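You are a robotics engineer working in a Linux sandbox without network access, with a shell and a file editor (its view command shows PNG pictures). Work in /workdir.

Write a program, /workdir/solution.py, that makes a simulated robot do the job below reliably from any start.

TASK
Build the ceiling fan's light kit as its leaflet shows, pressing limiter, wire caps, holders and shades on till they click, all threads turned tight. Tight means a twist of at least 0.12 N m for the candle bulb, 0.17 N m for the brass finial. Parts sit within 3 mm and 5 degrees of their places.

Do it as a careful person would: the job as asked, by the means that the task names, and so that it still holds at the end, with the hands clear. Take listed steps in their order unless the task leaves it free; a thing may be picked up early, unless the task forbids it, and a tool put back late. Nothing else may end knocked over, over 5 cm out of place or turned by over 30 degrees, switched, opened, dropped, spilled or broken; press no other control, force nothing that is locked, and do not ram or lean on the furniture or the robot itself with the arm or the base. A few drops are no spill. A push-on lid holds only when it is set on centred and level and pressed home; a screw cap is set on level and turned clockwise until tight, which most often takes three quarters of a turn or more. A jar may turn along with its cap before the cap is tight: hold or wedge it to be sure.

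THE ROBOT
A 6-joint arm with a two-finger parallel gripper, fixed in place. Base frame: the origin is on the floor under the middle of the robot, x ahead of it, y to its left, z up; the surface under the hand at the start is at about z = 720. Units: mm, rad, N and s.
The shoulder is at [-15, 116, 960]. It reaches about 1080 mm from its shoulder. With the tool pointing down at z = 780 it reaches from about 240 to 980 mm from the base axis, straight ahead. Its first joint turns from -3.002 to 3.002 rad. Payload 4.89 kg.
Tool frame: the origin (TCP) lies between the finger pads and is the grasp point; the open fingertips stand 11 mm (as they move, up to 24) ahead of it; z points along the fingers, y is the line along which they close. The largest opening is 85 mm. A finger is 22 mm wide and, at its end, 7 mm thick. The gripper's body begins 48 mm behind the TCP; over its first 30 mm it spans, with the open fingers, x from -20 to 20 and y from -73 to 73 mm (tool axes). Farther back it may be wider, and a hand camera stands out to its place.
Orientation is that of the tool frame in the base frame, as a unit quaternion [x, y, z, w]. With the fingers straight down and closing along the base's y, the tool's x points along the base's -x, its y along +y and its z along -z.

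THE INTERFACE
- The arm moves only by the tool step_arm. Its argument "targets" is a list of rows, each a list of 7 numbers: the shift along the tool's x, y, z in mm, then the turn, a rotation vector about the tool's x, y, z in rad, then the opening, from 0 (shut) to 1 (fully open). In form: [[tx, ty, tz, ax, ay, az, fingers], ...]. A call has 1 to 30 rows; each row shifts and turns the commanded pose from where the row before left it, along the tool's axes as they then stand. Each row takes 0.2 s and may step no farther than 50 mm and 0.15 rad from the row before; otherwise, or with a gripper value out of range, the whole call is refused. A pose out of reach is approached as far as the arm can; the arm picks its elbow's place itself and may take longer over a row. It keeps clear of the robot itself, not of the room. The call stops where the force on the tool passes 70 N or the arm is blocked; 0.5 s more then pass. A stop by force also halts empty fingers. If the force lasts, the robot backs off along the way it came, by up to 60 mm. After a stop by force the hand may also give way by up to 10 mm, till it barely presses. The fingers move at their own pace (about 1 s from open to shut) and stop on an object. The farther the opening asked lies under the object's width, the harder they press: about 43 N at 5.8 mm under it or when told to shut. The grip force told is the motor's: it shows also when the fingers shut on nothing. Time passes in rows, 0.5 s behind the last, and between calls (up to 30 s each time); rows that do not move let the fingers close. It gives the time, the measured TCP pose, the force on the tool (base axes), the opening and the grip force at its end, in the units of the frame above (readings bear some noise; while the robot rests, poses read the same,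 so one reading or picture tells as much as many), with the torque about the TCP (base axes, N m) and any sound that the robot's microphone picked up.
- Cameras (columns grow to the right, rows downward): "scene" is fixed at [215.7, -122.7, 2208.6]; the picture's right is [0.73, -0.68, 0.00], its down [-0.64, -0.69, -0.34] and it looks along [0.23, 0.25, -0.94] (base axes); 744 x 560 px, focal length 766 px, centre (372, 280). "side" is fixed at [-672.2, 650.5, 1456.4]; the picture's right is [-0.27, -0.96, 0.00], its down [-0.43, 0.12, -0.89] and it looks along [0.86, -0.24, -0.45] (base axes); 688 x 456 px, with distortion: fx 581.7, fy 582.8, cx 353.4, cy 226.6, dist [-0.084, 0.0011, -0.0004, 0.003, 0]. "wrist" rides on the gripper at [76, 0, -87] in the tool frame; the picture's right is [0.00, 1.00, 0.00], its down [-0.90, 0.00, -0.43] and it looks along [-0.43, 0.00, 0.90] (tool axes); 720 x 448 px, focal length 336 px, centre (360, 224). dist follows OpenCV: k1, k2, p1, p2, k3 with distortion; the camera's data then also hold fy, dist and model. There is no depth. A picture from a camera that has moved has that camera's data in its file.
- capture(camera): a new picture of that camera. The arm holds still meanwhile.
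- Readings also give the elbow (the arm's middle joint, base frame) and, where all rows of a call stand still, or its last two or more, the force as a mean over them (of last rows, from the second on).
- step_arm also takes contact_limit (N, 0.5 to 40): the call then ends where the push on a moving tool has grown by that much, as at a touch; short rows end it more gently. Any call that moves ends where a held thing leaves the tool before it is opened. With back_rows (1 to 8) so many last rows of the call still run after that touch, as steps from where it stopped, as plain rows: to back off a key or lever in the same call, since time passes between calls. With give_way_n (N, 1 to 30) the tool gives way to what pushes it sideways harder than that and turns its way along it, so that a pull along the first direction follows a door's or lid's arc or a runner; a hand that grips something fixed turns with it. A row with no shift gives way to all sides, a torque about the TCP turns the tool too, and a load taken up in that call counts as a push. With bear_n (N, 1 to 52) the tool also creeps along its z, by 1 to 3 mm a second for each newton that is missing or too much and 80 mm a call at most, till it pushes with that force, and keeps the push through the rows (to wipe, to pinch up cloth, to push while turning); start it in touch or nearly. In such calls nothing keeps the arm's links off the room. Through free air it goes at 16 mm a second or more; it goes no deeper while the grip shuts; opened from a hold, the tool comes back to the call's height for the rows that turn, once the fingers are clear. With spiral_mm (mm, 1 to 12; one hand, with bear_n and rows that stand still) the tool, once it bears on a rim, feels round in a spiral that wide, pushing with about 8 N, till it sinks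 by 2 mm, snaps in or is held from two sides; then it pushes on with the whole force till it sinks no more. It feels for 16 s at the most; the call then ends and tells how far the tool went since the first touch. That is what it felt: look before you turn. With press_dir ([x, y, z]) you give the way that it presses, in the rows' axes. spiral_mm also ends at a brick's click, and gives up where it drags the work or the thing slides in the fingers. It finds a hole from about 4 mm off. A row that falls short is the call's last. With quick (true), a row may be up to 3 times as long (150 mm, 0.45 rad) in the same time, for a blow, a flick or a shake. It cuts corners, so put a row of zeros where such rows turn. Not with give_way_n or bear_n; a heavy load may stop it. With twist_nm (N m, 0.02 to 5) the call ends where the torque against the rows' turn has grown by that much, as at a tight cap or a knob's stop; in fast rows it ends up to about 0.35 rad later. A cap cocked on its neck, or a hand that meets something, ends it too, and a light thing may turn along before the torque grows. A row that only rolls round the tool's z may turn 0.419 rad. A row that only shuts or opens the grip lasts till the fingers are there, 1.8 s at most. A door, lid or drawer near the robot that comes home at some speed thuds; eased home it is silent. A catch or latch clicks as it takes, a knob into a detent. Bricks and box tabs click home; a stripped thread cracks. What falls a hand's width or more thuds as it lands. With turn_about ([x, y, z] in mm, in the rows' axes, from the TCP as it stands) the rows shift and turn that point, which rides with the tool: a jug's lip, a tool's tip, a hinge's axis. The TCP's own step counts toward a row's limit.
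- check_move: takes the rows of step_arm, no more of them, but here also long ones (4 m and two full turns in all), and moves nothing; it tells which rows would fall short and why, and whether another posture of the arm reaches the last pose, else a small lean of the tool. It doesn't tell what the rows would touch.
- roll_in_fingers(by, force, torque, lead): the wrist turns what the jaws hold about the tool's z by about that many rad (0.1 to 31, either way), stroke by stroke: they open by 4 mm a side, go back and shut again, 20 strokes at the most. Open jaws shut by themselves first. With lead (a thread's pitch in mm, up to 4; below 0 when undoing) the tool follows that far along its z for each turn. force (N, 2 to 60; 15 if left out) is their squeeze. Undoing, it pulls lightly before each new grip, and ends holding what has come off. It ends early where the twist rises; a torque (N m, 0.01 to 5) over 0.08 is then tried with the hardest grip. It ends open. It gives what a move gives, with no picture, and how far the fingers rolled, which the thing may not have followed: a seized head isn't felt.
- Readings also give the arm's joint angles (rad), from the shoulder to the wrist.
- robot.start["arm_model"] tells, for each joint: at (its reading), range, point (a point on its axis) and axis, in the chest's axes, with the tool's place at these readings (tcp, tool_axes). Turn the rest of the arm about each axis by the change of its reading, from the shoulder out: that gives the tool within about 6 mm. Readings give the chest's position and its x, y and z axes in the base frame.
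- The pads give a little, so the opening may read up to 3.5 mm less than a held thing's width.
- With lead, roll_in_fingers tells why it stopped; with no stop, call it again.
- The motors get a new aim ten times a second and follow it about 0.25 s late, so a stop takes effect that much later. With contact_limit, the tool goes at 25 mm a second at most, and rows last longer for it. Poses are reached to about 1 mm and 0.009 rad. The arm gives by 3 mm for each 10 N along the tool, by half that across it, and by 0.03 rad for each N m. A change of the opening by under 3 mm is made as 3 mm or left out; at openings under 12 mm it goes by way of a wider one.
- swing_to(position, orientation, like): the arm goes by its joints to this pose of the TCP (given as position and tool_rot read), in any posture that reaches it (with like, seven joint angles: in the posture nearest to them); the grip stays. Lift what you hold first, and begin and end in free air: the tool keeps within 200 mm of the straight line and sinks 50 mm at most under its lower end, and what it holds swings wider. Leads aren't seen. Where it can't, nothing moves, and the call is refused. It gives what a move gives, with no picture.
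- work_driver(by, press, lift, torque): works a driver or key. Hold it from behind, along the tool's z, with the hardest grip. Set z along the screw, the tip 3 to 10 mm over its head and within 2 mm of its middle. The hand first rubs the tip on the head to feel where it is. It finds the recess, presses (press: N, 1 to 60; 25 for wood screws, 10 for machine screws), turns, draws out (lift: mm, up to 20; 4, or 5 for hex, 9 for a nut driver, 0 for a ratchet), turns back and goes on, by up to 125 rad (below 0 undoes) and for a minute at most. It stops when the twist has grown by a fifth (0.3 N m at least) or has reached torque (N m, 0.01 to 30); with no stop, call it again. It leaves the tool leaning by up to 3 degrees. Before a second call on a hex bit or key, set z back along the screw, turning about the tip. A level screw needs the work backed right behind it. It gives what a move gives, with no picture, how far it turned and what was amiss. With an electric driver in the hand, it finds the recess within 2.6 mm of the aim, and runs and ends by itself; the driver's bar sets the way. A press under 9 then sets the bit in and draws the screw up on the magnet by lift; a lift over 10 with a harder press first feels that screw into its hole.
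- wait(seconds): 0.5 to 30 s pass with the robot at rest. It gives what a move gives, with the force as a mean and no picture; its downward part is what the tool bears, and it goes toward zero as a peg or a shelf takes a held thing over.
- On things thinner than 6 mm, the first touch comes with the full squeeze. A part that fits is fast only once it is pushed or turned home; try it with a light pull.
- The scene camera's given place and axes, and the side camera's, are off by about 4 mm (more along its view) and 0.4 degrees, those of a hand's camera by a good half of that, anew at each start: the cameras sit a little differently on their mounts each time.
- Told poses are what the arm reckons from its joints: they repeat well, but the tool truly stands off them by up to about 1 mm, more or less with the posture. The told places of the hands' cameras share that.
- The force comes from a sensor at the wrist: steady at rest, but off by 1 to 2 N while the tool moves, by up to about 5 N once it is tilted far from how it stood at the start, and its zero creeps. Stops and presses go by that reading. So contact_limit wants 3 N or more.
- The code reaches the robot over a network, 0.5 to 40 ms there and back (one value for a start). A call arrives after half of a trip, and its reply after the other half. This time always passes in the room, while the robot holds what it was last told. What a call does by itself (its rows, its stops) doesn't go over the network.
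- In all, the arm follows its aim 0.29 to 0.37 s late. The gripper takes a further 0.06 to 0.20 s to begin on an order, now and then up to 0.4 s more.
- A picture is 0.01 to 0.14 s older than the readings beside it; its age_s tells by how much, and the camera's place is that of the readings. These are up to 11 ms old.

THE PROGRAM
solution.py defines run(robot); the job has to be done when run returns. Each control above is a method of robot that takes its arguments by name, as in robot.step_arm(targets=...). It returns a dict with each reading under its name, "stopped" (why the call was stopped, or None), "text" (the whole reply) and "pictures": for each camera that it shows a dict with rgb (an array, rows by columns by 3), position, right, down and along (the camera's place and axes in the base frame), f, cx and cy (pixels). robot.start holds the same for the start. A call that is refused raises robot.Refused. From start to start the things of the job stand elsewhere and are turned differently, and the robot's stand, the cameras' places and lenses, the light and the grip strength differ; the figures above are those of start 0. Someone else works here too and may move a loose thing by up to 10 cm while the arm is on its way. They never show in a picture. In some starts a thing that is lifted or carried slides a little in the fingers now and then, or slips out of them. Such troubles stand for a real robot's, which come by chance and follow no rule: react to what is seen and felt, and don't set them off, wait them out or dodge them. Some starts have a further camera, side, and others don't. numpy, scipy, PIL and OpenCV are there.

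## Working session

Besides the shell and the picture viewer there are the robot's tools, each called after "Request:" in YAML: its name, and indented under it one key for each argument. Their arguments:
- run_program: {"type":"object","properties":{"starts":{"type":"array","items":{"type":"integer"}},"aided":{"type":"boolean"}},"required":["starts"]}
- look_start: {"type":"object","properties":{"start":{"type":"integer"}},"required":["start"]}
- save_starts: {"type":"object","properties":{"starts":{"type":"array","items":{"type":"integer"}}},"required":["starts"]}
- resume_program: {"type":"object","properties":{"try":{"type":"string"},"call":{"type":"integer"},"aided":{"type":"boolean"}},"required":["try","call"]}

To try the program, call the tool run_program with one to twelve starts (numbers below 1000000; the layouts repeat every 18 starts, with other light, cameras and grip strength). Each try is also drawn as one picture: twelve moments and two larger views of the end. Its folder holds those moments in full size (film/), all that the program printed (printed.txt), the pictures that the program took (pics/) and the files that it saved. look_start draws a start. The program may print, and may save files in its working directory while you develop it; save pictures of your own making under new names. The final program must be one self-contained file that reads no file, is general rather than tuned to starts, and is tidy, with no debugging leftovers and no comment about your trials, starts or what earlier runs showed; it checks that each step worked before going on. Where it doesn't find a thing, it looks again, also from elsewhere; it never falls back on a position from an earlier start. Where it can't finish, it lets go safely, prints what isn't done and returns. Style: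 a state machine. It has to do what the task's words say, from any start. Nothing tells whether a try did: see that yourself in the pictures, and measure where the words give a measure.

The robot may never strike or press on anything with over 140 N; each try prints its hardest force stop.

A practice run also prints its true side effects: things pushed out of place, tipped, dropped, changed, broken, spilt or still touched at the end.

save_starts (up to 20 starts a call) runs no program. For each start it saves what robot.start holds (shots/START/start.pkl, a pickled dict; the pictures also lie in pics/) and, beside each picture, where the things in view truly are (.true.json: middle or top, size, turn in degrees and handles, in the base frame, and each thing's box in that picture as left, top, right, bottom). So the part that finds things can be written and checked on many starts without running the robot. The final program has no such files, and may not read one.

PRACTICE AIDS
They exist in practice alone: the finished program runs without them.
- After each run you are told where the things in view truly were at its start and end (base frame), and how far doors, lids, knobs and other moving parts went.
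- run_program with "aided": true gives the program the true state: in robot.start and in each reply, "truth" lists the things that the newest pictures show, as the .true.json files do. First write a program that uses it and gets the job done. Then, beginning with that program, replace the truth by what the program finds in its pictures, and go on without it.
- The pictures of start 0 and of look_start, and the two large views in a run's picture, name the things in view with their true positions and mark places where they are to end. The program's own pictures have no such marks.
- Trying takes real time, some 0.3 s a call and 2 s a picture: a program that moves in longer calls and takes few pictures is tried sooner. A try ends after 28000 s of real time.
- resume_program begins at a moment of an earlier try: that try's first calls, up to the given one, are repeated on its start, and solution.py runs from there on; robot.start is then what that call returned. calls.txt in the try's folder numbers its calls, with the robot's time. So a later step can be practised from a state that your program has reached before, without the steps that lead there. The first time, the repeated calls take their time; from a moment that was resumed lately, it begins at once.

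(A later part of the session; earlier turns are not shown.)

```bash
cd /workdir && cat src/30_vision.py src/35_search.py
```

```text
# ---------------------------------------------------------------------------------------------- vision

def camera_pose(picture):
    return frame(picture["position"], axes(picture["along"], np.array(picture["right"], float)))


class Calibration:
    """How the wrist camera sits on the tool: as the robot tells it, and the correction found in the pictures."""

    def __init__(self):
        self.told_mounts = []
        self.correction = np.eye(4)
        self.zoom = 1.0
        self.table_tint = np.zeros(2, np.float32)

    def note(self, tool, picture):
        self.told_mounts.append(inverse(tool) @ camera_pose(picture))

    @property
    def told_mount(self):
        mean = np.mean(self.told_mounts, 0)
        return frame(mean[:3, 3], axes(mean[:3, 2], mean[:3, 0]))

    @property
    def mount(self):
        return self.told_mount @ self.correction


class View:
    """A picture with the place it was taken from, and the pieces of the hand that are in its way."""

    def __init__(self, picture, calibration=None, opening=None):
        self.rgb = np.ascontiguousarray(picture["rgb"])
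        self.focal, self.centre = picture["f"], np.array([picture["cx"], picture["cy"]]) - 0.5
        if np.any(picture.get("dist", 0)):
            lens = np.array([[self.focal, 0, self.centre[0]], [0, picture["fy"], self.centre[1]], [0, 0, 1]])
            plain = np.array([[self.focal, 0, self.centre[0]], [0, self.focal, self.centre[1]], [0, 0, 1]])
            self.rgb = cv2.undistort(self.rgb, lens, np.array(picture["dist"], float), None, plain)
        self.size = np.array(self.rgb.shape[1::-1])
        self.told, self.calibration = camera_pose(picture), calibration or Calibration()
        self.hand = [] if opening is None else placed(finger_model(opening), self.tool)
        self.smooth = cv2.GaussianBlur(self.rgb.astype(np.float32), (0, 0), 0.7)
        level = cv2.blur(self.smooth.mean(2), (5, 5))[..., None] + 25
        self.slopes = [cv2.Scharr(self.smooth, -1, dx, 1 - dx, scale=1 / 32) / level for dx in (1, 0)]

    @property
    def pose(self):
        return self.told @ self.calibration.correction

    @property
    def eye(self):
        return self.pose[:3, 3]

    @property
    def f(self):
        return self.focal * self.calibration.zoom

    @property
    def tool(self):
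        return self.told @ inverse(self.calibration.told_mount)

    def project(self, points):
        local = apply(inverse(self.pose), points)
        return self.centre + self.f * local[..., :2] / np.maximum(local[..., 2:], 1)

    def rays(self, pixels):
        flat = (np.asarray(pixels, float) - self.centre) / self.f
        return np.concatenate([flat, np.ones_like(flat[..., :1])], -1) @ self.pose[:3, :3].T

    def on_level(self, pixels, z):
        rays = self.rays(pixels)
        return self.eye + rays * (z - self.eye[2]) / np.minimum(rays[..., 2:], -1e-3)

    def shows(self, points, screens=()):
        """Whether each point lies in the picture and in front of the hand and of these pieces."""
        pixels, rays = self.project(points), points - self.eye
        seen = ((pixels > 3) & (pixels < self.size - 4)).all(1)
        if seen.any():
            shares = first_hits(self.hand + list(screens), self.eye, rays[seen])
            seen[seen] = (1 - shares) * norm(rays[seen]) < 3
        return seen

    def sample(self, image, pixels):
        pixels = np.asarray(pixels, np.float32)
        return cv2.remap(image, pixels[..., 0], pixels[..., 1], cv2.INTER_LINEAR, borderMode=cv2.BORDER_REPLICATE)


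class Trace:
    """The edges of a model that one view shows, as points and tangents in the model's frame."""

    def __init__(self, view, pieces, pose, screens=(), spacing=3.5):
        self.view = view
        points, tangents = [], []
        for piece in pieces:
            if piece.traced:
                eye = apply(inverse(pose @ piece.pose), view.eye)
                on_piece, along = piece.shape.edges(eye, spacing * norm(eye - piece.shape.centre) / view.f)
                points.append(apply(piece.pose, on_piece))
                tangents.append(along @ piece.pose[:3, :3].T)
        points, tangents = np.concatenate(points), np.concatenate(tangents)
        seen = view.shows(apply(pose, points), placed(pieces, pose) + list(screens))
        self.points, self.tangents = points[seen], tangents[seen]

    def __len__(self):
        return len(self.points)

    def drawn(self, pose):
        """The pixels of the points and the normals of the edges there."""
        pixels = self.view.project(apply(pose, self.points))
        along = unit(self.view.project(apply(pose, self.points + 0.1 * self.tangents)) - pixels)
        return pixels, along[:, ::-1] * (-1, 1)

    def strengths(self, pixels, normals):
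        """How clearly the picture has an edge with this normal, for some pixels to each point."""
        dx, dy = (self.view.sample(slope, pixels) for slope in self.view.slopes)
        nx, ny = normals[:, None, None, 0], normals[:, None, None, 1]
        return norm(dx * nx + dy * ny) - 1.2 * norm(dy * nx - dx * ny)

    def match(self, pose, reach):
        """For each point: the offset along its normal to the likeliest edge, and the trust in that edge (0 to 1)."""
        pixels, normals = self.drawn(pose)
        steps = np.arange(-reach - 0.5, reach + 0.6, 0.5)
        across = pixels[:, None] + steps[:, None] * normals[:, None]
        aside = normals[:, None, ::-1] * (1, -1)
        profile = sum(self.strengths(across + k * aside, normals) for k in (-1, 0, 1)) / 3
        before, here, after = profile[:, :-2], profile[:, 1:-1], profile[:, 2:]
        trust = np.where((here >= before) & (here > after) & (here > 0), here ** 2 / (here ** 2 + 0.025 ** 2), 0)
        offsets = steps[1:-1] + 0.25 * (before - after) / np.minimum(before - 2 * here + after, -1e-6)
        best = np.arange(len(pixels)), (trust / (1 + (offsets / (0.6 * reach)) ** 2)).argmax(1)
        return np.clip(offsets[best], -reach, reach), trust[best]

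    def gradients(self, pose):
        """The points in the base frame, and how their offsets along the normals change as they move."""
        points, camera = apply(pose, self.points), self.view.pose
        local, normals = apply(inverse(camera), points), self.drawn(pose)[1]
        slope = np.column_stack([normals, -(normals * local[:, :2]).sum(1) / local[:, 2]]) * self.view.f / local[:, 2:]
        return points, slope @ camera[:3, :3].T

    def support(self, pose):
        """How many of the points lie on an edge of the picture."""
        offsets, trust = self.match(pose, 2.0)
        return (trust * np.exp(-(offsets / 0.9) ** 2)).sum()


def robust_weights(offsets, trust, reach):
    return trust / (1 + (offsets / (0.25 * reach)) ** 2)


@dataclass(eq=False)
class Fit:
    """A measured pose, the share of its edge points that the pictures bear out, and how many points there were."""
    pose: np.ndarray
    score: float
    count: int


def fit_pose(views, pieces, pose, spread, screens=(), reaches=(6, 4, 2.5, 1.5), along=np.eye(3)):
    """Moves a model onto the edges in the views. The spread says how far the given pose may be off, in shifts
    and turns along the given axes."""
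    basis = np.kron(np.eye(2), along)
    stiffness, guess, traces = basis @ np.diag(1 / np.square(spread)) @ basis.T, pose, []
    for stage, reach in enumerate(reaches):
        if stage in (0, len(reaches) - 2):
            traces = [trace for trace in (Trace(view, pieces, pose, screens) for view in views) if len(trace) > 3]
        if not traces:
            return Fit(pose, 0.0, 0)
        offsets, trust = np.concatenate([trace.match(pose, reach) for trace in traces], 1)
        points, slopes = np.concatenate([trace.gradients(pose) for trace in traces], 1)
        rows = np.hstack([slopes, np.cross(points - pose[:3, 3], slopes)])
        pull, change = stiffness @ difference(pose, guess), np.zeros(6)
        for repeat in range(4):
            weights = robust_weights(offsets - rows @ change, trust, reach * (2 if repeat == 0 else 1))
            change = np.linalg.solve(rows.T * weights @ rows + stiffness, rows.T * weights @ offsets + pull)
        pose = nudged(pose, change)
    count = sum(map(len, traces))
    return Fit(pose, sum(trace.support(pose) for trace in traces) / count, count)


def calibrate(views, pieces, pose):
    """Finds the pose of a model together with the correction of the camera, from views all round it."""
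    calibration = views[0].calibration
    stiffness = np.diag(1 / np.square([20, 20, 20, 0.003, 0.003, 0.2] + [5, 5, 8, 0.01, 0.01, 0.01] + [0.004]))
    for reach in (9, 7, 5, 4, 3, 2, 2, 1.5, 1.5):
        rows, matches = [], []
        for trace in filter(len, (Trace(view, pieces, pose) for view in views)):
            points, slopes = trace.gradients(pose)
            camera, (pixels, normals) = trace.view.pose, trace.drawn(pose)
            rows.append(np.column_stack([
                slopes, np.cross(points - pose[:3, 3], slopes),
                -slopes @ camera[:3, :3], -np.cross(points - camera[:3, 3], slopes) @ camera[:3, :3],
                (normals * (pixels - trace.view.centre)).sum(1)]))
            matches.append(trace.match(pose, reach))
        rows, (offsets, trust) = np.concatenate(rows), np.concatenate(matches, 1)
        level = np.concatenate([np.zeros(3), np.cross(pose[:3, 2], UP)])
        pull = stiffness @ np.concatenate([level, difference(calibration.correction, np.eye(4)), [1 - calibration.zoom]])
        change = np.zeros(13)
        for repeat in range(4):
            weights = 0.1 * robust_weights(offsets - rows @ change, trust, reach * (2 if repeat == 0 else 1))
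            change = np.linalg.solve(rows.T * weights @ rows + stiffness, rows.T * weights @ offsets + pull)
        pose = nudged(pose, change[:6])
        calibration.correction = calibration.correction @ frame(change[6:9], spin(change[9:12]))
        calibration.zoom *= 1 + change[12]
    return pose


# ---------------------------------------------------------------------------------------------- search

TABLE_HEIGHT = 720.0
TINTS = (("table", 0, 0), ("pale", 0.19, 0.04), ("wood", 0.41, -0.17), ("orange", 0.7, -0.55), ("brass", 0.36, -0.7),
         ("blue", -0.15, 0.5))


def chroma(rgb):
    """Red and blue against green, on a scale that does not depend on the brightness."""
    logs = np.log(rgb + 6)
    return logs[..., ::2] - logs[..., 1:2]


class Table:
    """The green table top. Its frame lies in the middle, with x along its length and y towards the back."""

    def __init__(self, view):
        red, blue = np.moveaxis(chroma(cv2.GaussianBlur(view.smooth, (0, 0), 1.3)), 2, 0)
        green = -red - blue / 2
        green = np.clip((green - np.percentile(green, 10)) * 250, 0, 255).astype(np.uint8)
        top = cv2.threshold(green, 0, 1, cv2.THRESH_OTSU)[1] > 0
        patches = ndimage.label(ndimage.binary_opening(top & (blue < np.median(blue[top]) + 0.12), np.ones((5, 5))))[0]
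        sizes = np.bincount(patches[patches > 0])
        pixels = np.argwhere(sizes[patches] > 0.15 * sizes.max())[:, ::-1]
        centre, size, angle = cv2.minAreaRect(view.on_level(pixels, TABLE_HEIGHT)[:, :2].astype(np.float32))
        back = heading((angle + 90 * (size[0] > size[1])) * DEG)
        self.pose = frame((*centre, TABLE_HEIGHT), axes(UP, np.cross(back * np.sign(back[:2] @ centre), UP)))
        self.half = np.sort(size)[::-1] / 2

    @property
    def height(self):
        return self.pose[2, 3]

    def inset(self, points):
        """How far inside the outline the points lie."""
        return (self.half - np.abs(apply(inverse(self.pose), points)[..., :2])).min(-1)

    def level(self, place):
        """The place, put flat on the table."""
        return yawed(bearing(place[:3, 0]), (*place[:2, 3], self.height))

    def tint(self, views):
        """The colour of the top as these views show it."""
        points = self.grid(20).reshape(-1, 3)
        colours = [view.sample(view.smooth, view.project(points)[None])[0][view.shows(points)] for view in views]
        return np.median(chroma(np.concatenate(colours)), 0)

    def grid(self, cell, level=0.0):
        x, y = np.meshgrid(*(np.arange(-half, half, cell) for half in self.half))
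        return apply(self.pose, np.stack([x, y, np.full_like(x, level)], -1))


class Patches:
    """The colours of a view on a coarse grid, without those that the hand and the known things account for."""

    CELL = 2

    def __init__(self, view, table):
        self.view = view
        self.pixels = np.stack(np.meshgrid(*(np.arange(0, size, self.CELL) for size in view.size)), -1)
        self.rays = view.rays(self.pixels)
        tints = chroma(view.smooth[::self.CELL, ::self.CELL]) - view.calibration.table_tint
        self.colours = norm(tints[..., None, :] - np.array([tint[1:] for tint in TINTS], np.float32)).argmin(-1)
        self.open = ~ndimage.binary_dilation(self.covered(view.hand), iterations=2)
        self.open &= (table.inset(view.on_level(self.pixels, table.height + 10)) > 0) \
            | (table.inset(view.on_level(self.pixels, table.height + 100)) > 50)
        self.steep = self.open & (unit(self.rays)[..., 2] < -np.sin(28 * DEG))
        self.free = self.steep.copy()

    def coloured(self, name):
        return self.colours == [tint[0] for tint in TINTS].index(name)

    def covered(self, pieces):
        cover = np.zeros(self.colours.shape, bool)
        for piece in pieces:
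            cells = self.view.project(corners(piece))[:, ::-1] / self.CELL
            low, high = np.clip([cells.min(0), cells.max(0) + 1], 0, cover.shape).astype(int)
            window = slice(low[0], high[0]), slice(low[1], high[1])
            hits = first_hits([piece], self.view.eye, self.rays[window].reshape(-1, 3))
            cover[window] |= np.isfinite(hits).reshape(high - low)
        return cover

    def account_for(self, pieces):
        self.free &= ~ndimage.binary_dilation(self.covered(pieces), iterations=2)

    def share(self, colour, pieces, screens):
        """How much of what should show of these pieces has this colour."""
        cells = self.covered(pieces) & self.open
        if cells.any():
            rays = self.rays[cells]
            cells[cells] = first_hits(pieces, self.view.eye, rays) < first_hits(screens, self.view.eye, rays)
        return (self.coloured(colour) & cells).sum() / max(cells.sum(), 1)

    def strange(self, colour):
        """Whether a patch of this colour is left that nothing accounts for."""
        return ndimage.binary_erosion(self.coloured(colour) & self.free, np.ones((3, 3))).sum() > 4

    def votes(self, colour, points):
        """Whether each point is seen in this colour, and whether the table is seen through it."""
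        cells = (self.view.project(points) / self.CELL).astype(np.float32)
        images = self.coloured(colour) & self.free, self.coloured("table") & self.free
        return [cv2.remap(image.astype(np.float32), cells, None, cv2.INTER_LINEAR) for image in images]


def template(pieces, level, cell):
    """Weighs the outline from above, of all that is over this level, against a band round it."""
    reach = int(norm(skin(pieces, 40)[:, :2]).max() / cell) + 6
    x, y = np.meshgrid(*[np.arange(-3 * reach, 3 * reach + 1) * cell / 3] * 2)
    rays = np.column_stack([x.ravel(), y.ravel(), np.full(x.size, -5000.0)])
    inside = ndimage.binary_fill_holes((first_hits(pieces, UP * (level + 5000), rays) < 1).reshape(x.shape))[::3, ::3]
    band = ndimage.binary_dilation(inside, iterations=4) & ~inside
    return (inside / inside.sum() - 0.5 * band / band.sum()).astype(np.float32)


def likely_places(kind, pieces, patches, table):
    """Poses on the table at which the colours in the views suggest a thing of this kind, the likeliest first."""
    cell = 6.0 if kind is LEAFLET else 3.0
    grid = table.grid(cell, kind.level)
    seen, through = np.sum([patch.votes(kind.colour, grid) for patch in patches], 0)
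    evidence = (seen - 2 * through) / (seen + 2 * through + 0.05)
    if ndimage.uniform_filter(evidence, 3).max() < 0.4:
        return []
    shape = template(placed(pieces, kind.rests[0]), kind.level, cell)
    angles, middle = np.arange(kind.steps) * 360 / kind.steps, (len(shape) // 2,) * 2
    shapes = [cv2.warpAffine(shape, cv2.getRotationMatrix2D(middle, -angle, 1), shape.shape) for angle in angles]
    scores = np.array([cv2.filter2D(evidence, -1, shape, borderType=cv2.BORDER_CONSTANT) for shape in shapes])
    best, turns = scores.max(0), angles[scores.argmax(0)] * DEG
    peaks = map(tuple, np.argwhere((best == ndimage.maximum_filter(best, 7)) & (best > 0.55)))
    return [frame(grid[peak] - UP * kind.level, table.pose[:3, :3] @ spin(UP * turns[peak]))
            for peak in sorted(peaks, key=lambda peak: -best[peak])]
```

```bash
cd /workdir && cat src/40_world.py src/50_planner.py
```

```text
# ----------------------------------------------------------------------------------------------- world

ON_TABLE = (8, 8, 0.7, 0.008, 0.008, 0.3)
LEAST_SCORE, SURE_SCORE, LEAST_SHARE = 0.34, 0.55, 0.6


@dataclass(eq=False)
class Thing:
    """A thing in one of its rests at a place on the table. The places of parts mounted on it are in its frame."""
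    kind: Kind
    place: np.ndarray
    rest: np.ndarray = field(default_factory=frame)
    parts: list = field(default_factory=list)
    seen_from: float = np.inf
    lost: bool = False

    @property
    def pose(self):
        return self.place @ self.rest

    @property
    def model(self):
        return placed(self.kind.pieces, self.rest) + [piece for part in self.parts for piece in part.pieces]

    @property
    def pieces(self):
        return placed(self.model, self.place)

    @property
    def middle(self):
        return apply(self.pose, self.kind.middle)

    @property
    def upright(self):
        return self.rest[2, 2] > 0.9

    def without(self, *parts):
        return Thing(self.kind, self.place, self.rest, [part for part in self.parts if part not in parts])

    def variants(self):
        """The thing at this place in all its rests and ways round."""
        ways = [(turn, rest) for rest in self.kind.rests
                for turn in all_round(1 if self.kind.round and abs(rest[2, 2]) > 0.9 else self.kind.ways)]
        return [Thing(self.kind, self.place @ yawed(turn), rest, self.parts) for turn, rest in ways]

    def exposure(self, view, screens):
        """The share of it that is neither hidden nor out of the picture."""
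        return view.shows(apply(self.pose, self.kind.outline), screens).mean()

    def remoteness(self, view):
        """Grows with the error that a measurement from this view may have."""
        ray = view.eye - self.middle
        return ray @ ray / max(ray[2], 1)


class World:
    """What is known of the table and the things on it."""

    def __init__(self, table):
        self.table = table
        self.things = []
        self.held = None

    def all(self, kind):
        return [thing for thing in self.things if thing.kind is kind]

    @property
    def fitter(self):
        return self.all(FITTER)[0]

    def screens(self, *without):
        return [piece for thing in self.things if not thing.lost and thing not in without for piece in thing.pieces]

    def missing(self, kind):
        """How many of this kind are nowhere known."""
        known = [thing for thing in self.things if not thing.lost] + [part for thing in self.things for part in thing.parts]
        return kind.count - sum(thing.kind is kind for thing in known + [self.held] * bool(self.held))

    def measure(self, guesses, patches, screens, thorough=False):
        """The best of these guesses at a thing, fitted to the views, or None if they bear none out."""
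        def fitted(guess, shift=0.0):
            place = shifted(self.table.level(guess.place), shift)
            return fit_pose(views, guess.model, place, ON_TABLE, screens), guess

        views = [patch.view for patch in patches]
        tries = [fitted(guess) for guess in guesses]
        if thorough and max(fit.score for fit, _ in tries) < SURE_SCORE:
            tries += [fitted(guesses[0], 4 * heading(turn)) for turn in all_round(6)]
        fit, guess = max(tries, key=lambda pair: pair[0].score + 0.03 * (pair is tries[0]))
        found = Thing(guess.kind, fit.pose, guess.rest, guess.parts, min(map(guess.remoteness, views)))
        if fit.score > LEAST_SCORE and fit.count > 12:
            share = np.mean([patch.share(found.kind.colour, found.pieces, screens) for patch in patches])
            if share > (LEAST_SHARE if fit.score < SURE_SCORE else LEAST_SHARE / 2):
                return found
        return None

    def guesses(self, kind, patches):
        """Groups of guesses at things of this kind, the likeliest first."""
        parts = [part for thing in self.all(kind) for part in thing.parts]
        places = likely_places(kind, Thing(kind, frame(), parts=parts).model, patches, self.table)
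        groups = [Thing(kind, place, parts=parts).variants() for place in places[:max(self.missing(kind), 0) + 2]]
        if kind is BULB:
            groups += [[Thing(kind, rack.place @ frame(hole), IN_RACK)] for rack in self.all(RACK) for hole in RACK_HOLES]
        return groups

    def search(self, kinds, patches, settled=(), most_views=3):
        """Looks for things in what the known ones do not account for."""
        settled = list(settled)
        for patch in patches:
            patch.free = patch.steep.copy()
            patch.account_for(self.screens())
        for kind in kinds:
            if not any(patch.strange(kind.colour) for patch in patches):
                continue
            for group in self.guesses(kind, patches):
                screens = self.screens()
                merit = {patch: group[0].exposure(patch.view, screens) ** 2 / group[0].remoteness(patch.view)
                         for patch in patches}
                best = sorted(patches, key=merit.get, reverse=True)[:most_views]
                best = [patch for patch in best if merit[patch] > 0.4 * merit[best[0]]]
                found = best and group[0].exposure(best[0].view, screens) > 0.55 and self.measure(group, best, screens)
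                if found and self.adopt(found, settled):
                    for patch in patches:
                        patch.account_for(found.pieces)

    def adopt(self, found, settled):
        """Takes a find into the world, in the place of a lost thing if there is one. A find that is one too many casts
        doubt on itself and on those near by that are not among the settled ones."""
        def away(thing):
            return norm(thing.middle - found.middle)

        others = self.all(found.kind)
        around = self.screens(*self.all(RACK)) if found.rest is IN_RACK else self.screens()
        if any(away(thing) < 10 for thing in others if not thing.lost) \
                or distances(around, apply(found.pose, found.kind.outline), 0).min() < -4:
            return False
        lost = [thing for thing in others if thing.lost]
        if self.missing(found.kind) <= 0:
            doubted = [thing for thing in others if thing not in settled and away(thing) < 160]
            for thing in doubted + [found]:
                thing.lost = True
            self.things += [found] * bool(doubted and found.kind.grip)
            return False
        if lost:
            thing = min(lost, key=away)
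            vars(thing).update(vars(found))
        else:
            thing = found
            self.things.append(thing)
        settled.append(thing)
        return True

    def review(self, view, wanted=None):
        """Checks the things that a view shows, and follows those that were moved. The wanted one is measured anew."""
        patch, settled = Patches(view, self.table), []
        for thing in self.things:
            screens = self.screens(thing)
            if thing.lost or thing.exposure(view, screens) < (0.2 if thing is wanted else 0.7):
                continue
            if thing is not wanted and thing.remoteness(view) > 650:
                continue
            doubts = thing.variants() if thing is wanted and thing.kind.grip and thing.seen_from > 260 else []
            found = self.measure([thing] + doubts, [patch], screens, thorough=thing is wanted)
            thing.lost = not found
            if found:
                settled.append(thing)
                if thing is wanted or found.seen_from < thing.seen_from or norm(found.middle - thing.middle) > 4:
                    vars(thing).update(vars(found))
        self.search([kind for kind in SEARCH_ORDER if kind.grip or self.missing(kind)], [patch], settled)
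        return patch


# --------------------------------------------------------------------------------------------- planner

AMPLE = 6.0
PLAY = 11.0
BITE = 9.0
LEAD_IN, LIFT = 35.0, 25.0
MOVED_BY = 100.0


@dataclass(eq=False)
class Grasp:
    """The pose of the tool in the frame of a part, and the part's width between the pads."""
    tool: np.ndarray
    width: float
    cost: float = 0.0

    @property
    def opening(self):
        return self.width + PLAY

    def load(self, kind):
        """Points all over the part, in the tool frame."""
        return apply(inverse(self.tool), kind.outline)


def pointing_down(azimuth, lean=0.0, roll=0.0):
    """The tool with its camera towards the azimuth, leaning so that the camera rises, and rolled sideways."""
    return spin(heading(azimuth) * roll) @ axes(-UP, heading(azimuth)) @ spin(EY * lean)


def rim_grasps():
    """Pinches of a shade's wall, one finger inside and one outside."""
    for azimuth, side in itertools.product(all_round(24), (-1, 1)):
        rotation = pointing_down(azimuth - side * np.pi / 2, roll=-side * 24 * DEG)
        tips = heading(azimuth) * 39 + UP * SHADE.grip.place
        yield Grasp(frame(tips - rotation[:, 2] * tip_ahead(SHADE.grip.width), rotation), SHADE.grip.width)


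def grasp_at(thing, width, place, rotation, cost):
    """The grasp round this place on the part's axis, raised as far as the table asks; None if that loses the part."""
    tips = apply(thing.rest, UP * place) + rotation[:, 2] * BITE
    lowest = tips[2] - 11 * abs(rotation[2, 0]) - ((width + PLAY) / 2 + 7) * abs(rotation[2, 1])
    rise = max(thing.kind.grip.floor - lowest, 0)
    if abs(rotation[2, 1]) > 0.01 and rise > BITE - 3.5:
        return None
    tool = frame(tips + UP * rise - rotation[:, 2] * tip_ahead(width), rotation)
    return Grasp(inverse(thing.rest) @ tool, width, cost)


def final_grasps(thing):
    """Ways to take a part at which it can go to its seat."""
    grip = thing.kind.grip
    if thing.kind is SHADE:
        return list(rim_grasps())
    if thing.upright:
        return [grasp_at(thing, grip.width, grip.place, pointing_down(azimuth), 0)
                for azimuth in all_round(24 if thing.kind.round else 2)]
    return [grasp_at(thing, grip.width, grip.place, pointing_down(np.pi, lean * DEG), rank)
            for rank, lean in enumerate(grip.leans)]


def shifting_grasps(thing):
    """Ways to take a part so as to put it down elsewhere."""
    grip, leans = thing.kind.grip, np.array([0, 14, -14, 27, -27, 39, 50]) * DEG
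    if thing.kind is SHADE:
        return list(rim_grasps())
    if not thing.kind.round:
        return [grasp_at(thing, 2 * np.abs(np.cross(UP, heading(azimuth))) @ thing.kind.pieces[0].shape.half, grip.place,
                         pointing_down(azimuth, lean), 7 * abs(lean)) for azimuth in all_round(4) for lean in leans]
    if thing.upright:
        return [grasp_at(thing, grip.width, grip.place, pointing_down(azimuth, lean), 7 * abs(lean))
                for azimuth in all_round(24) for lean in leans]
    found = []
    for rank, (width, place, angle) in enumerate(grip.holds):
        rolls = np.array([0] if angle else [0, 11, -11, 21, -21, 31, -31, 42, -42]) * DEG
        for azimuth, lean, roll in itertools.product(all_round(2) + angle * DEG, leans, rolls):
            rotation = pointing_down(azimuth, lean, roll)
            found.append(grasp_at(thing, width, place, rotation, 1.5 * rank + 7 * abs(lean) + 12 * abs(roll)))
    return [grasp for grasp in found if grasp]


class Planner:
    """Finds poses and paths at which the hand and the arm keep clear of the things as they are now known."""

    def __init__(self, world, start, *without):
        self.world, self.table, self.start = world, world.table, start
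        self.joints = solve_arm([start])[0][0]
        self.pieces = [piece for thing in world.things if thing not in without for piece in thing.without(*without).pieces]
        self.zones = [] if world.all(LEAFLET) else [(self.table.pose[:2, 3], np.inf, self.table.height + 275)]
        for thing in world.things:
            if thing.kind is not LEAFLET:
                box = np.concatenate([corners(piece) for piece in thing.pieces])
                radius = norm(box[:, :2] - thing.place[:2, 3]).max()
                self.zones.append((thing.place[:2, 3], radius + MOVED_BY, box[:, 2].max() + 15))

    def room(self, tools, opening, load=()):
        """By how much the hand, its load and the arm keep more than their margins at these poses, up to AMPLE."""
        tools = np.asarray(tools)
        _, possible, balls, radii = solve_arm(tools)
        if not possible.all():
            return -np.inf
        hand, margins = hand_skin(round(opening))
        grounded = np.concatenate([hand[:, 2] > tip_ahead(opening) - 25, np.ones(len(load)), np.zeros(len(radii))])
        margins = np.concatenate([margins, np.full(len(load), 4.0), radii + 12])
        body = np.concatenate([hand, np.reshape(load, (-1, 3))])
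        points = np.concatenate([body @ tools[:, :3, :3].transpose(0, 2, 1) + tools[:, None, :3, 3], balls], 1)
        x, y, z = np.moveaxis(apply(inverse(self.table.pose), points), 2, 0)
        bounds = np.minimum.reduce([self.table.half[0] + 30 - np.abs(x), self.table.half[1] - y, z + 50 * grounded])
        gaps = distances(self.pieces, points.reshape(-1, 3), np.minimum(bounds, margins + AMPLE).ravel())
        return (gaps.reshape(bounds.shape) - margins).min()

    def rise_needed(self, tool, load=()):
        """How far the hand and its load must rise to pass over all things, even over one moved meanwhile."""
        points = apply(tool, np.concatenate([hand_skin(FULL_OPENING)[0][::3], np.reshape(load, (-1, 3))]))
        heights = np.full(len(points), self.table.height + 50)
        for centre, radius, top in self.zones:
            heights[(norm(points[:, :2] - centre) < radius) & (heights < top)] = top
        return (heights - points[:, 2]).max()

    def hover(self, tool, load=()):
        """The pose over this one from which the hand can travel."""
        for pull in (0, 20, 45, 80):
            pose = shifted(tool, -pull * outward(tool))
            pose = shifted(pose, UP * max(self.rise_needed(pose, load) + 3, 15))
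            if solve_arm([pose])[1][0]:
                break
        return pose

    def way_out(self, tool, step, load=()):
        """From the tool's pose by this step, and on up to where the hand can travel."""
        near = shifted(tool, step)
        return between(tool, near, 12) + between(near, self.hover(near, load), 25)

    def access(self, tool, grasp, kind, clear=LIFT):
        """The room for the hand to take or leave a part here: empty it goes along its fingers, loaded straight up."""
        room = self.room([tool], grasp.opening)
        if room >= 0:
            room = min(room, self.room(self.way_out(tool, -tool[:3, 2] * LEAD_IN), grasp.opening))
        if room >= 0:
            room = min(room, self.room(self.way_out(tool, UP * clear, grasp.load(kind)), grasp.width))
        return room

    def effort(self, tools):
        """How awkward each pose is for the arm: far from its present joint angles or near to their limits."""
        joints, possible, _, _ = solve_arm(tools)
        slack = np.minimum(joints - JOINT_LOW, JOINT_HIGH - joints)
        effort = 0.4 * np.abs(joints - self.joints)[:, 3:].sum(1) + 8 * np.maximum(0.3 - slack, 0).sum(1)
        return np.where(possible, effort, np.inf)

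    @staticmethod
    def ranked(costs, room_of, most=1, least_room=0.0):
        """The indices of those options that have room, the best first; room is looked at only as far as needed."""
        merits = {}
        for index in np.argsort(costs, kind="stable"):
            if costs[index] == np.inf or sum(merit >= AMPLE - costs[index] for merit in merits.values()) >= most:
                break
            room = room_of(index)
            if room >= least_room:
                merits[index] = room - costs[index]
        return sorted(merits, key=merits.get, reverse=True)[:most]

    def pick_pose(self, thing, grasp):
        return self.table.level(thing.place) @ thing.rest @ grasp.tool

    def picks(self, thing, options, most, least_room=0.0):
        """The best of these grasps at which the thing can be taken."""
        tools = [self.pick_pose(thing, grasp) for grasp in options]
        costs = self.effort(tools) + [grasp.cost for grasp in options]
        best = self.ranked(costs, lambda k: self.access(tools[k], options[k], thing.kind), most, least_room)
        return [options[k] for k in best]

    def seating(self, kind, grasp, place):
        """The best pose, in the fitter's frame, in which a part so grasped can come to rest on its seat, or None.
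        The camera is to face the hub."""
        fitter = self.world.fitter.place
        poses = [yawed(turn, place + UP * kind.mount.rest) for turn in all_round(24 if kind.round else 2)]
        tools = np.array([fitter @ pose @ grasp.tool for pose in poses])
        costs = self.effort(tools) - 1.5 * tools[:, :3, 0] @ unit(fitter[:3, :3] @ place)
        best = self.ranked(costs, lambda k: self.access(tools[k], grasp, kind, kind.mount.clear))
        return poses[best[0]] if best else None

    def direct(self, thing, place, least_room):
        """A grasp at which the thing can go straight to its seat, or None."""
        return next((grasp for grasp in self.picks(thing, final_grasps(thing), 4, least_room)
                     if self.seating(thing.kind, grasp, place) is not None), None)

    def free_places(self, near):
        """Places on the table with room all round, within easy reach and not far from this point."""
        spots = self.table.grid(30).reshape(-1, 3)
        reach = norm(spots[:, :2] - SHOULDER[:2])
        spots = spots[(self.table.inset(spots) > 65) & (reach > 400) & (reach < 850)]
        gaps = np.min([distances(self.pieces, spots + UP * z, 110) for z in (10, 60, 100)], 0)
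        merits = np.where(gaps > 50, gaps - 0.12 * norm(spots - near), -np.inf)
        for _ in range(16):
            spot = spots[merits.argmax()]
            if merits.max() > -np.inf:
                yield spot
            merits[norm(spots - spot) < 55] = -np.inf

    def parking(self, thing, grasp, handy):
        """The thing at a place where it can be put down at this grasp, or None; if handy, at a place from which it
        can be taken to its seat."""
        def room_for(trial):
            room = self.access(trial.pose @ grasp.tool, grasp, thing.kind)
            if distances(self.pieces, apply(trial.pose, thing.kind.outline), 20).min() < 19:
                return -np.inf
            return room if room < 0 or not handy or self.picks(trial, final_grasps(trial)[:2], 1, 4) else -np.inf

        for spot in self.free_places(thing.middle):
            trials = [Thing(thing.kind, yawed(turn, spot), thing.rest) for turn in all_round(16)]
            costs = self.effort([trial.pose @ grasp.tool for trial in trials])
            best = self.ranked(costs, lambda k: room_for(trials[k]), least_room=3)
            if best:
                return trials[best[0]]
        return None

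    def shifting(self, thing, handy=True):
        """A grasp at which the thing can go to a better place, or None."""
        return next((grasp for grasp in self.picks(thing, shifting_grasps(thing), 3)
                     if self.parking(thing, grasp, handy)), None)

    def from_above(self, point, opening, closed, spare=0.0):
        """The best upright pose with the fingertips at this point once they have closed, and this much of the
        wrist's roll to spare either way."""
        tools = [frame(point + UP * tip_ahead(closed), pointing_down(azimuth)) for azimuth in all_round(24)]
        rolls = solve_arm(tools)[0][:, 5]
        facing = np.array(tools)[:, :3, 0] @ unit((point - self.world.fitter.place[:3, 3]) * (1, 1, 0))
        costs = np.where(np.abs(rolls) < JOINT_HIGH[5] - spare, self.effort(tools) - facing, np.inf)
        best = self.ranked(costs, lambda k: self.room([tools[k]] + self.way_out(tools[k], UP * LIFT), opening))
        if not best:
            raise Setback("there is no room for the hand")
        return tools[best[0]]

    def lookout(self, target, distance, angles, mount, load):
        """The first free pose from which the camera sees the target at one of these angles (tilt, azimuth)."""
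        for tilt, azimuth in angles:
            ray = -UP * np.cos(tilt) - heading(azimuth) * np.sin(tilt)
            camera = frame(target - ray * distance, axes(ray, np.cross(heading(azimuth), UP)) @ spin(-EX * 12 * DEG))
            tool = camera @ inverse(mount)
            if self.rise_needed(tool, load) < 0 and self.room([tool], FULL_OPENING, load) >= AMPLE - 0.1:
                return tool
        return None

    def path(self, goal, opening, load=()):
        """Poses from the start to the goal: evenly in the joints, and lifted over all that is in the way."""
        change = solve_arm([goal])[0][0] - self.joints
        count = int(max(np.abs(change).max() / 0.08, norm(difference(self.start, goal)[:3]) / 25)) + 2
        shares = np.arange(1, count + 1) / count
        arc = [tool_at(self.joints + change * share) for share in shares]
        bump = np.minimum(np.minimum(shares, 1 - shares) * 4, 1)
        for lift, pull in ((0, 0), (0, 60), (60, 30), (60, 120), (140, 80), (140, 200), (230, 200)):
            poses = [shifted(pose, (UP * lift - outward(pose) * pull) * share) for pose, share in zip(arc, bump)]
            rises = ndimage.maximum_filter1d([max(self.rise_needed(pose, load), 0) for pose in poses], 5)
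            poses = [shifted(pose, UP * rise) for pose, rise in zip(poses, rises)]
            keys = [self.start, shifted(self.start, UP * rises[0])] + poses + [goal]
            poses = [pose for a, b in zip(keys, keys[1:]) if norm(difference(a, b)) > 1e-3 for pose in between(a, b, 35)]
            if self.room(poses[1:] or [goal], opening, load) >= 0:
                return poses
        raise Setback("no free path was found")


def next_move(world, start, kind, place):
    """What to take next so that a part of this kind gets to this place on the fitter: the thing, the grasp, and where
    it goes ("seat", a "handy" place, or "aside" as it is in the way)."""
    parts = sorted((thing for thing in world.all(kind) if not thing.lost),
                   key=lambda thing: norm(thing.middle - world.fitter.middle))
    for goal, least_room in (("seat", 2.5), ("handy", 0), ("seat", 0)):
        for part in parts:
            planner = Planner(world, start, part)
            grasp = planner.direct(part, place, least_room) if goal == "seat" else planner.shifting(part)
            if grasp:
                return part, grasp, goal
    for part in parts:
        others = [thing for thing in world.things if thing.kind.grip and thing is not part and not thing.lost]
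        others = sorted(others, key=lambda thing: norm(thing.middle - part.middle))[:4]
        for count in range(1, len(others) + 1):
            if Planner(world, start, part, *others[:count]).shifting(part):
                for other in reversed(others[:count]):
                    grasp = Planner(world, start, other).shifting(other, handy=False)
                    if grasp:
                        return other, grasp, "aside"
    raise Setback(f"no {kind.name} can be taken")
```

```bash
cd /workdir && cat src/60_operator.py
```

```text
# -------------------------------------------------------------------------------------------- operator

GRIPPED = (0.3, 0.3, 0.3, 0.008, 0.005, 0.015)
SLID = (1, 0.3, 3, 0.01, 0.04, 0.03)
PINCHED = (3, 1.5, 3, 0.06, 0.08, 0.05)
ON_SEAT = (0.5, 0.5, 2, 0.03, 0.03, 0.1)
PRESS_FORCES = (24, 32, 39, 45, 50)
SEAT_SEARCH = ((0, 0), (2, 0), (-2, 0), (0, 1.8), (0, -1.8), (4, 0), (-4, 0))


class Operator:
    """Looks, moves, and handles parts; every move is checked, and raises a Setback if it did not work."""

    def __init__(self, robot):
        self.robot, self.arm, self.calibration = robot, Arm(robot), Calibration()
        self.calibration.note(self.arm.pose, robot.start["pictures"]["wrist"])
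        self.world = World(Table(View(robot.start["pictures"]["scene"])))
        self.grasp = self.taken = None

    def planner(self, *without):
        return Planner(self.world, self.arm.aim, *without)

    @property
    def load(self):
        return self.grasp.load(self.world.held.kind) if self.world.held else ()

    # ---- looking

    def picture(self):
        picture = self.robot.capture(camera="wrist")["pictures"]["wrist"]
        self.calibration.note(self.arm.pose, picture)
        view = View(picture, self.calibration, self.arm.opening)
        if self.world.held:
            self.measure_grasp(view)
            view.hand += placed(self.world.held.kind.pieces, view.tool @ inverse(self.grasp.tool))
        return view

    def look(self, wanted=None):
        return self.world.review(self.picture(), wanted)

    def look_at_fitter(self):
        patch = self.look(self.world.fitter)
        if self.world.fitter.lost:
            raise Setback("the fitter is not where it was")
        return patch

    def measure_grasp(self, view):
        """Finds how the part sits between the fingers: as it was taken, unless the picture shows that it has slid."""
        kind, tool = self.world.held.kind, view.tool
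        pieces = placed(kind.pieces, inverse(self.taken.tool))
        down = unit(-tool[2, :3] * (1, 0, 1))
        along = tool[:3, :3] @ axes(down, np.cross(EY, down))
        pads = placed(finger_model(self.arm.opening - 2.5), tool)
        still = fit_pose([view], pieces, tool, PINCHED if kind is SHADE else GRIPPED, pads, (3, 2, 1.5, 1.5), along)
        starts = [tool @ frame(down * slide, spin(EY * swing)) for slide in (0, 4, 8) for swing in (0, -0.15, 0.15)]
        slid = max((fit_pose([view], pieces, start, PINCHED if kind is SHADE else SLID, pads, along=along)
                    for start in starts), key=lambda fit: fit.score)
        best = slid if slid.score > max(still.score + 0.12, 0.45) else still
        if best.score > LEAST_SCORE:
            self.grasp = Grasp(self.taken.tool @ inverse(best.pose) @ tool, self.taken.width)
        if best is slid:
            self.taken = self.grasp

    def go_to_look(self, target, distance, angles):
        """Takes the camera to where it sees the target; tells whether there is such a place."""
        tool = self.planner().lookout(target, distance, angles, self.calibration.mount, self.load)
        if tool is not None:
            self.travel(tool)
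        return tool is not None

    # ---- moving

    def move(self, poses, rest=0, **options):
        """Follows the poses, and tells whether they were cut short by a touch."""
        stopped = self.arm.follow(poses, rest, **options)
        if self.world.held:
            if stopped:
                self.arm.follow([], rest=3)
            if self.arm.opening < max(self.grasp.width - 6, self.grasp.width / 3):
                self.give_up_load()
                raise Setback("the part slipped out of the fingers")
        return bool(stopped)

    def give_up_load(self):
        part, self.world.held = self.world.held, None
        part.place, part.lost = self.world.table.level(self.arm.pose), True
        self.world.things.append(part)

    def run_through(self, poses, rest=1):
        if poses and (self.move(poses, rest) or norm(difference(self.arm.pose, poses[-1])[:3]) > 4):
            raise Setback("the arm did not get where it was sent")

    def travel(self, goal):
        if not self.world.held:
            self.arm.width = FULL_OPENING
        width = self.grasp.width if self.world.held else FULL_OPENING
        self.run_through(self.planner().path(goal, width, self.load))

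    def creep(self, goal):
        """Goes straight to the goal, feeling for anything in the way."""
        if self.move(between(self.arm.aim, goal, 10, 0.05), rest=1, contact_limit=6):
            raise Setback("something is in the way of the hand")

    def feel(self, goal, step=1.5):
        """Goes slowly towards the goal until it touches. Returns how far short of it the tool stays."""
        way = unit(goal[:3, 3] - self.arm.aim[:3, 3])
        slow = shifted(goal, -way * min(14, norm(difference(self.arm.aim, goal)[:3])))
        self.move(between(self.arm.aim, slow, 3) + between(slow, goal, step), contact_limit=4)
        return way @ (goal[:3, 3] - self.arm.pose[:3, 3])

    def leave(self, step):
        """Goes by this step, and on up to where the hand can travel."""
        poses = self.planner().way_out(self.arm.aim, step, self.load)
        if self.move(poses, rest=1):
            self.run_through(self.planner().way_out(self.arm.aim, step / 4, self.load))

    def bear_down(self, force):
        """Pushes down with this force. Returns the pose that the tool comes to."""
        down = -self.arm.pose[2, :3]
        self.move([], rest=5, bear_n=force, press_dir=[float(value) for value in down])
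        self.arm.aim = shifted(self.arm.pose, -UP * force * (0.15 + 0.15 * down[2] ** 2))
        return self.arm.pose

    def ease_off(self):
        """Stays where the tool is, but without pushing."""
        self.move(between(self.arm.aim, self.arm.pose, 5))

    # ---- handling

    def take(self, part, grasp):
        """From just before the grasp: closes in, grips the part and lifts it."""
        tool = self.planner().pick_pose(part, grasp)
        self.arm.go(shifted(tool, -tool[:3, 2] * LEAD_IN))
        short = self.feel(tool, step=2.5)
        if short > 3.5:
            raise Setback(f"the fingers met something over the {part.kind.name}")
        if self.arm.reading["stopped"]:
            self.arm.go(shifted(self.arm.aim, UP * 1.2))
        self.arm.grip(0)
        if not max(grasp.width - 4.5, grasp.width / 2) < self.arm.opening < grasp.width + 3:
            self.arm.grip(grasp.opening)
            raise Setback(f"the fingers did not close on the {part.kind.name}")
        miss = difference(np.eye(4), inverse(tool) @ self.arm.pose) * (1, 0, 1, 0, 1, 0)
        self.grasp = self.taken = Grasp(grasp.tool @ nudged(np.eye(4), miss), grasp.width)
        self.world.things.remove(part)
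        self.world.held = part
        self.leave(UP * LIFT)

    def lower(self, at_rest, mount):
        """Lowers the part into its seat, to this pose of the tool. Where it meets the rim, it is lifted and tried a
        little to the side. Tells whether it went in."""
        across, depth = at_rest[:3, 1], mount.entry - mount.rest
        for x, y in SEAT_SEARCH:
            goal = shifted(at_rest, np.cross(across, UP) * x + across * y)
            if x or y:
                self.run_through([shifted(self.arm.aim, UP * 4), shifted(goal, UP * (depth + 4))])
            height = self.feel(shifted(goal, -UP * 7)) - 7
            if mount.binds <= height < depth + 4:
                height = self.bear_down(11)[2, 3] - at_rest[2, 3]
                self.ease_off()
            if height < mount.binds:
                return height > -5
            if abs(height - depth) > 4:
                break
        return False

    def release(self):
        self.world.held = None
        self.arm.grip(self.grasp.opening)
        self.leave(-self.arm.aim[:3, 2] * LEAD_IN)

    def press(self, clicks):
        """Pushes down harder and harder until there have been more than so many clicks. Tells whether there were."""
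        for force in PRESS_FORCES:
            if self.arm.clicks <= clicks:
                self.bear_down(force)
        self.ease_off()
        return self.arm.clicks > clicks

    def run_in(self, thread, turns):
        """Screws the part between the fingers on until it bears, and tells whether it did within so many turns."""
        left = 2 * np.pi * turns
        while left > 0.5:
            reading = self.robot.roll_in_fingers(by=min(left, 4 * np.pi), force=15, torque=0.08, lead=thread.pitch)
            self.arm.take(reading, True)
            self.arm.width = self.arm.opening
            if "twist" in (reading["stopped"] or ""):
                return True
            left -= max(abs(reading["fingers rolled"]), 1.0)
        return False

    def tighten(self, thread):
        """Turns on in small steps until the twist is well over what is asked, and tells whether it got there. The hand
        bears down meanwhile, so that the fitter does not turn along."""
        zero, twists = self.robot.wait(seconds=0.5)["wrist_torque"][2], [0.0]
        self.arm.grip(0)
        self.bear_down(15)
        while len(twists) < 15 and min(twists[-2:]) < 1.45 * thread.torque:
            self.move([self.arm.aim @ yawed(0.03)])
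            twists.append(self.arm.reading["wrist_torque"][2] - zero)
        self.ease_off()
        return sorted(twists)[-2] > 1.2 * thread.torque
```

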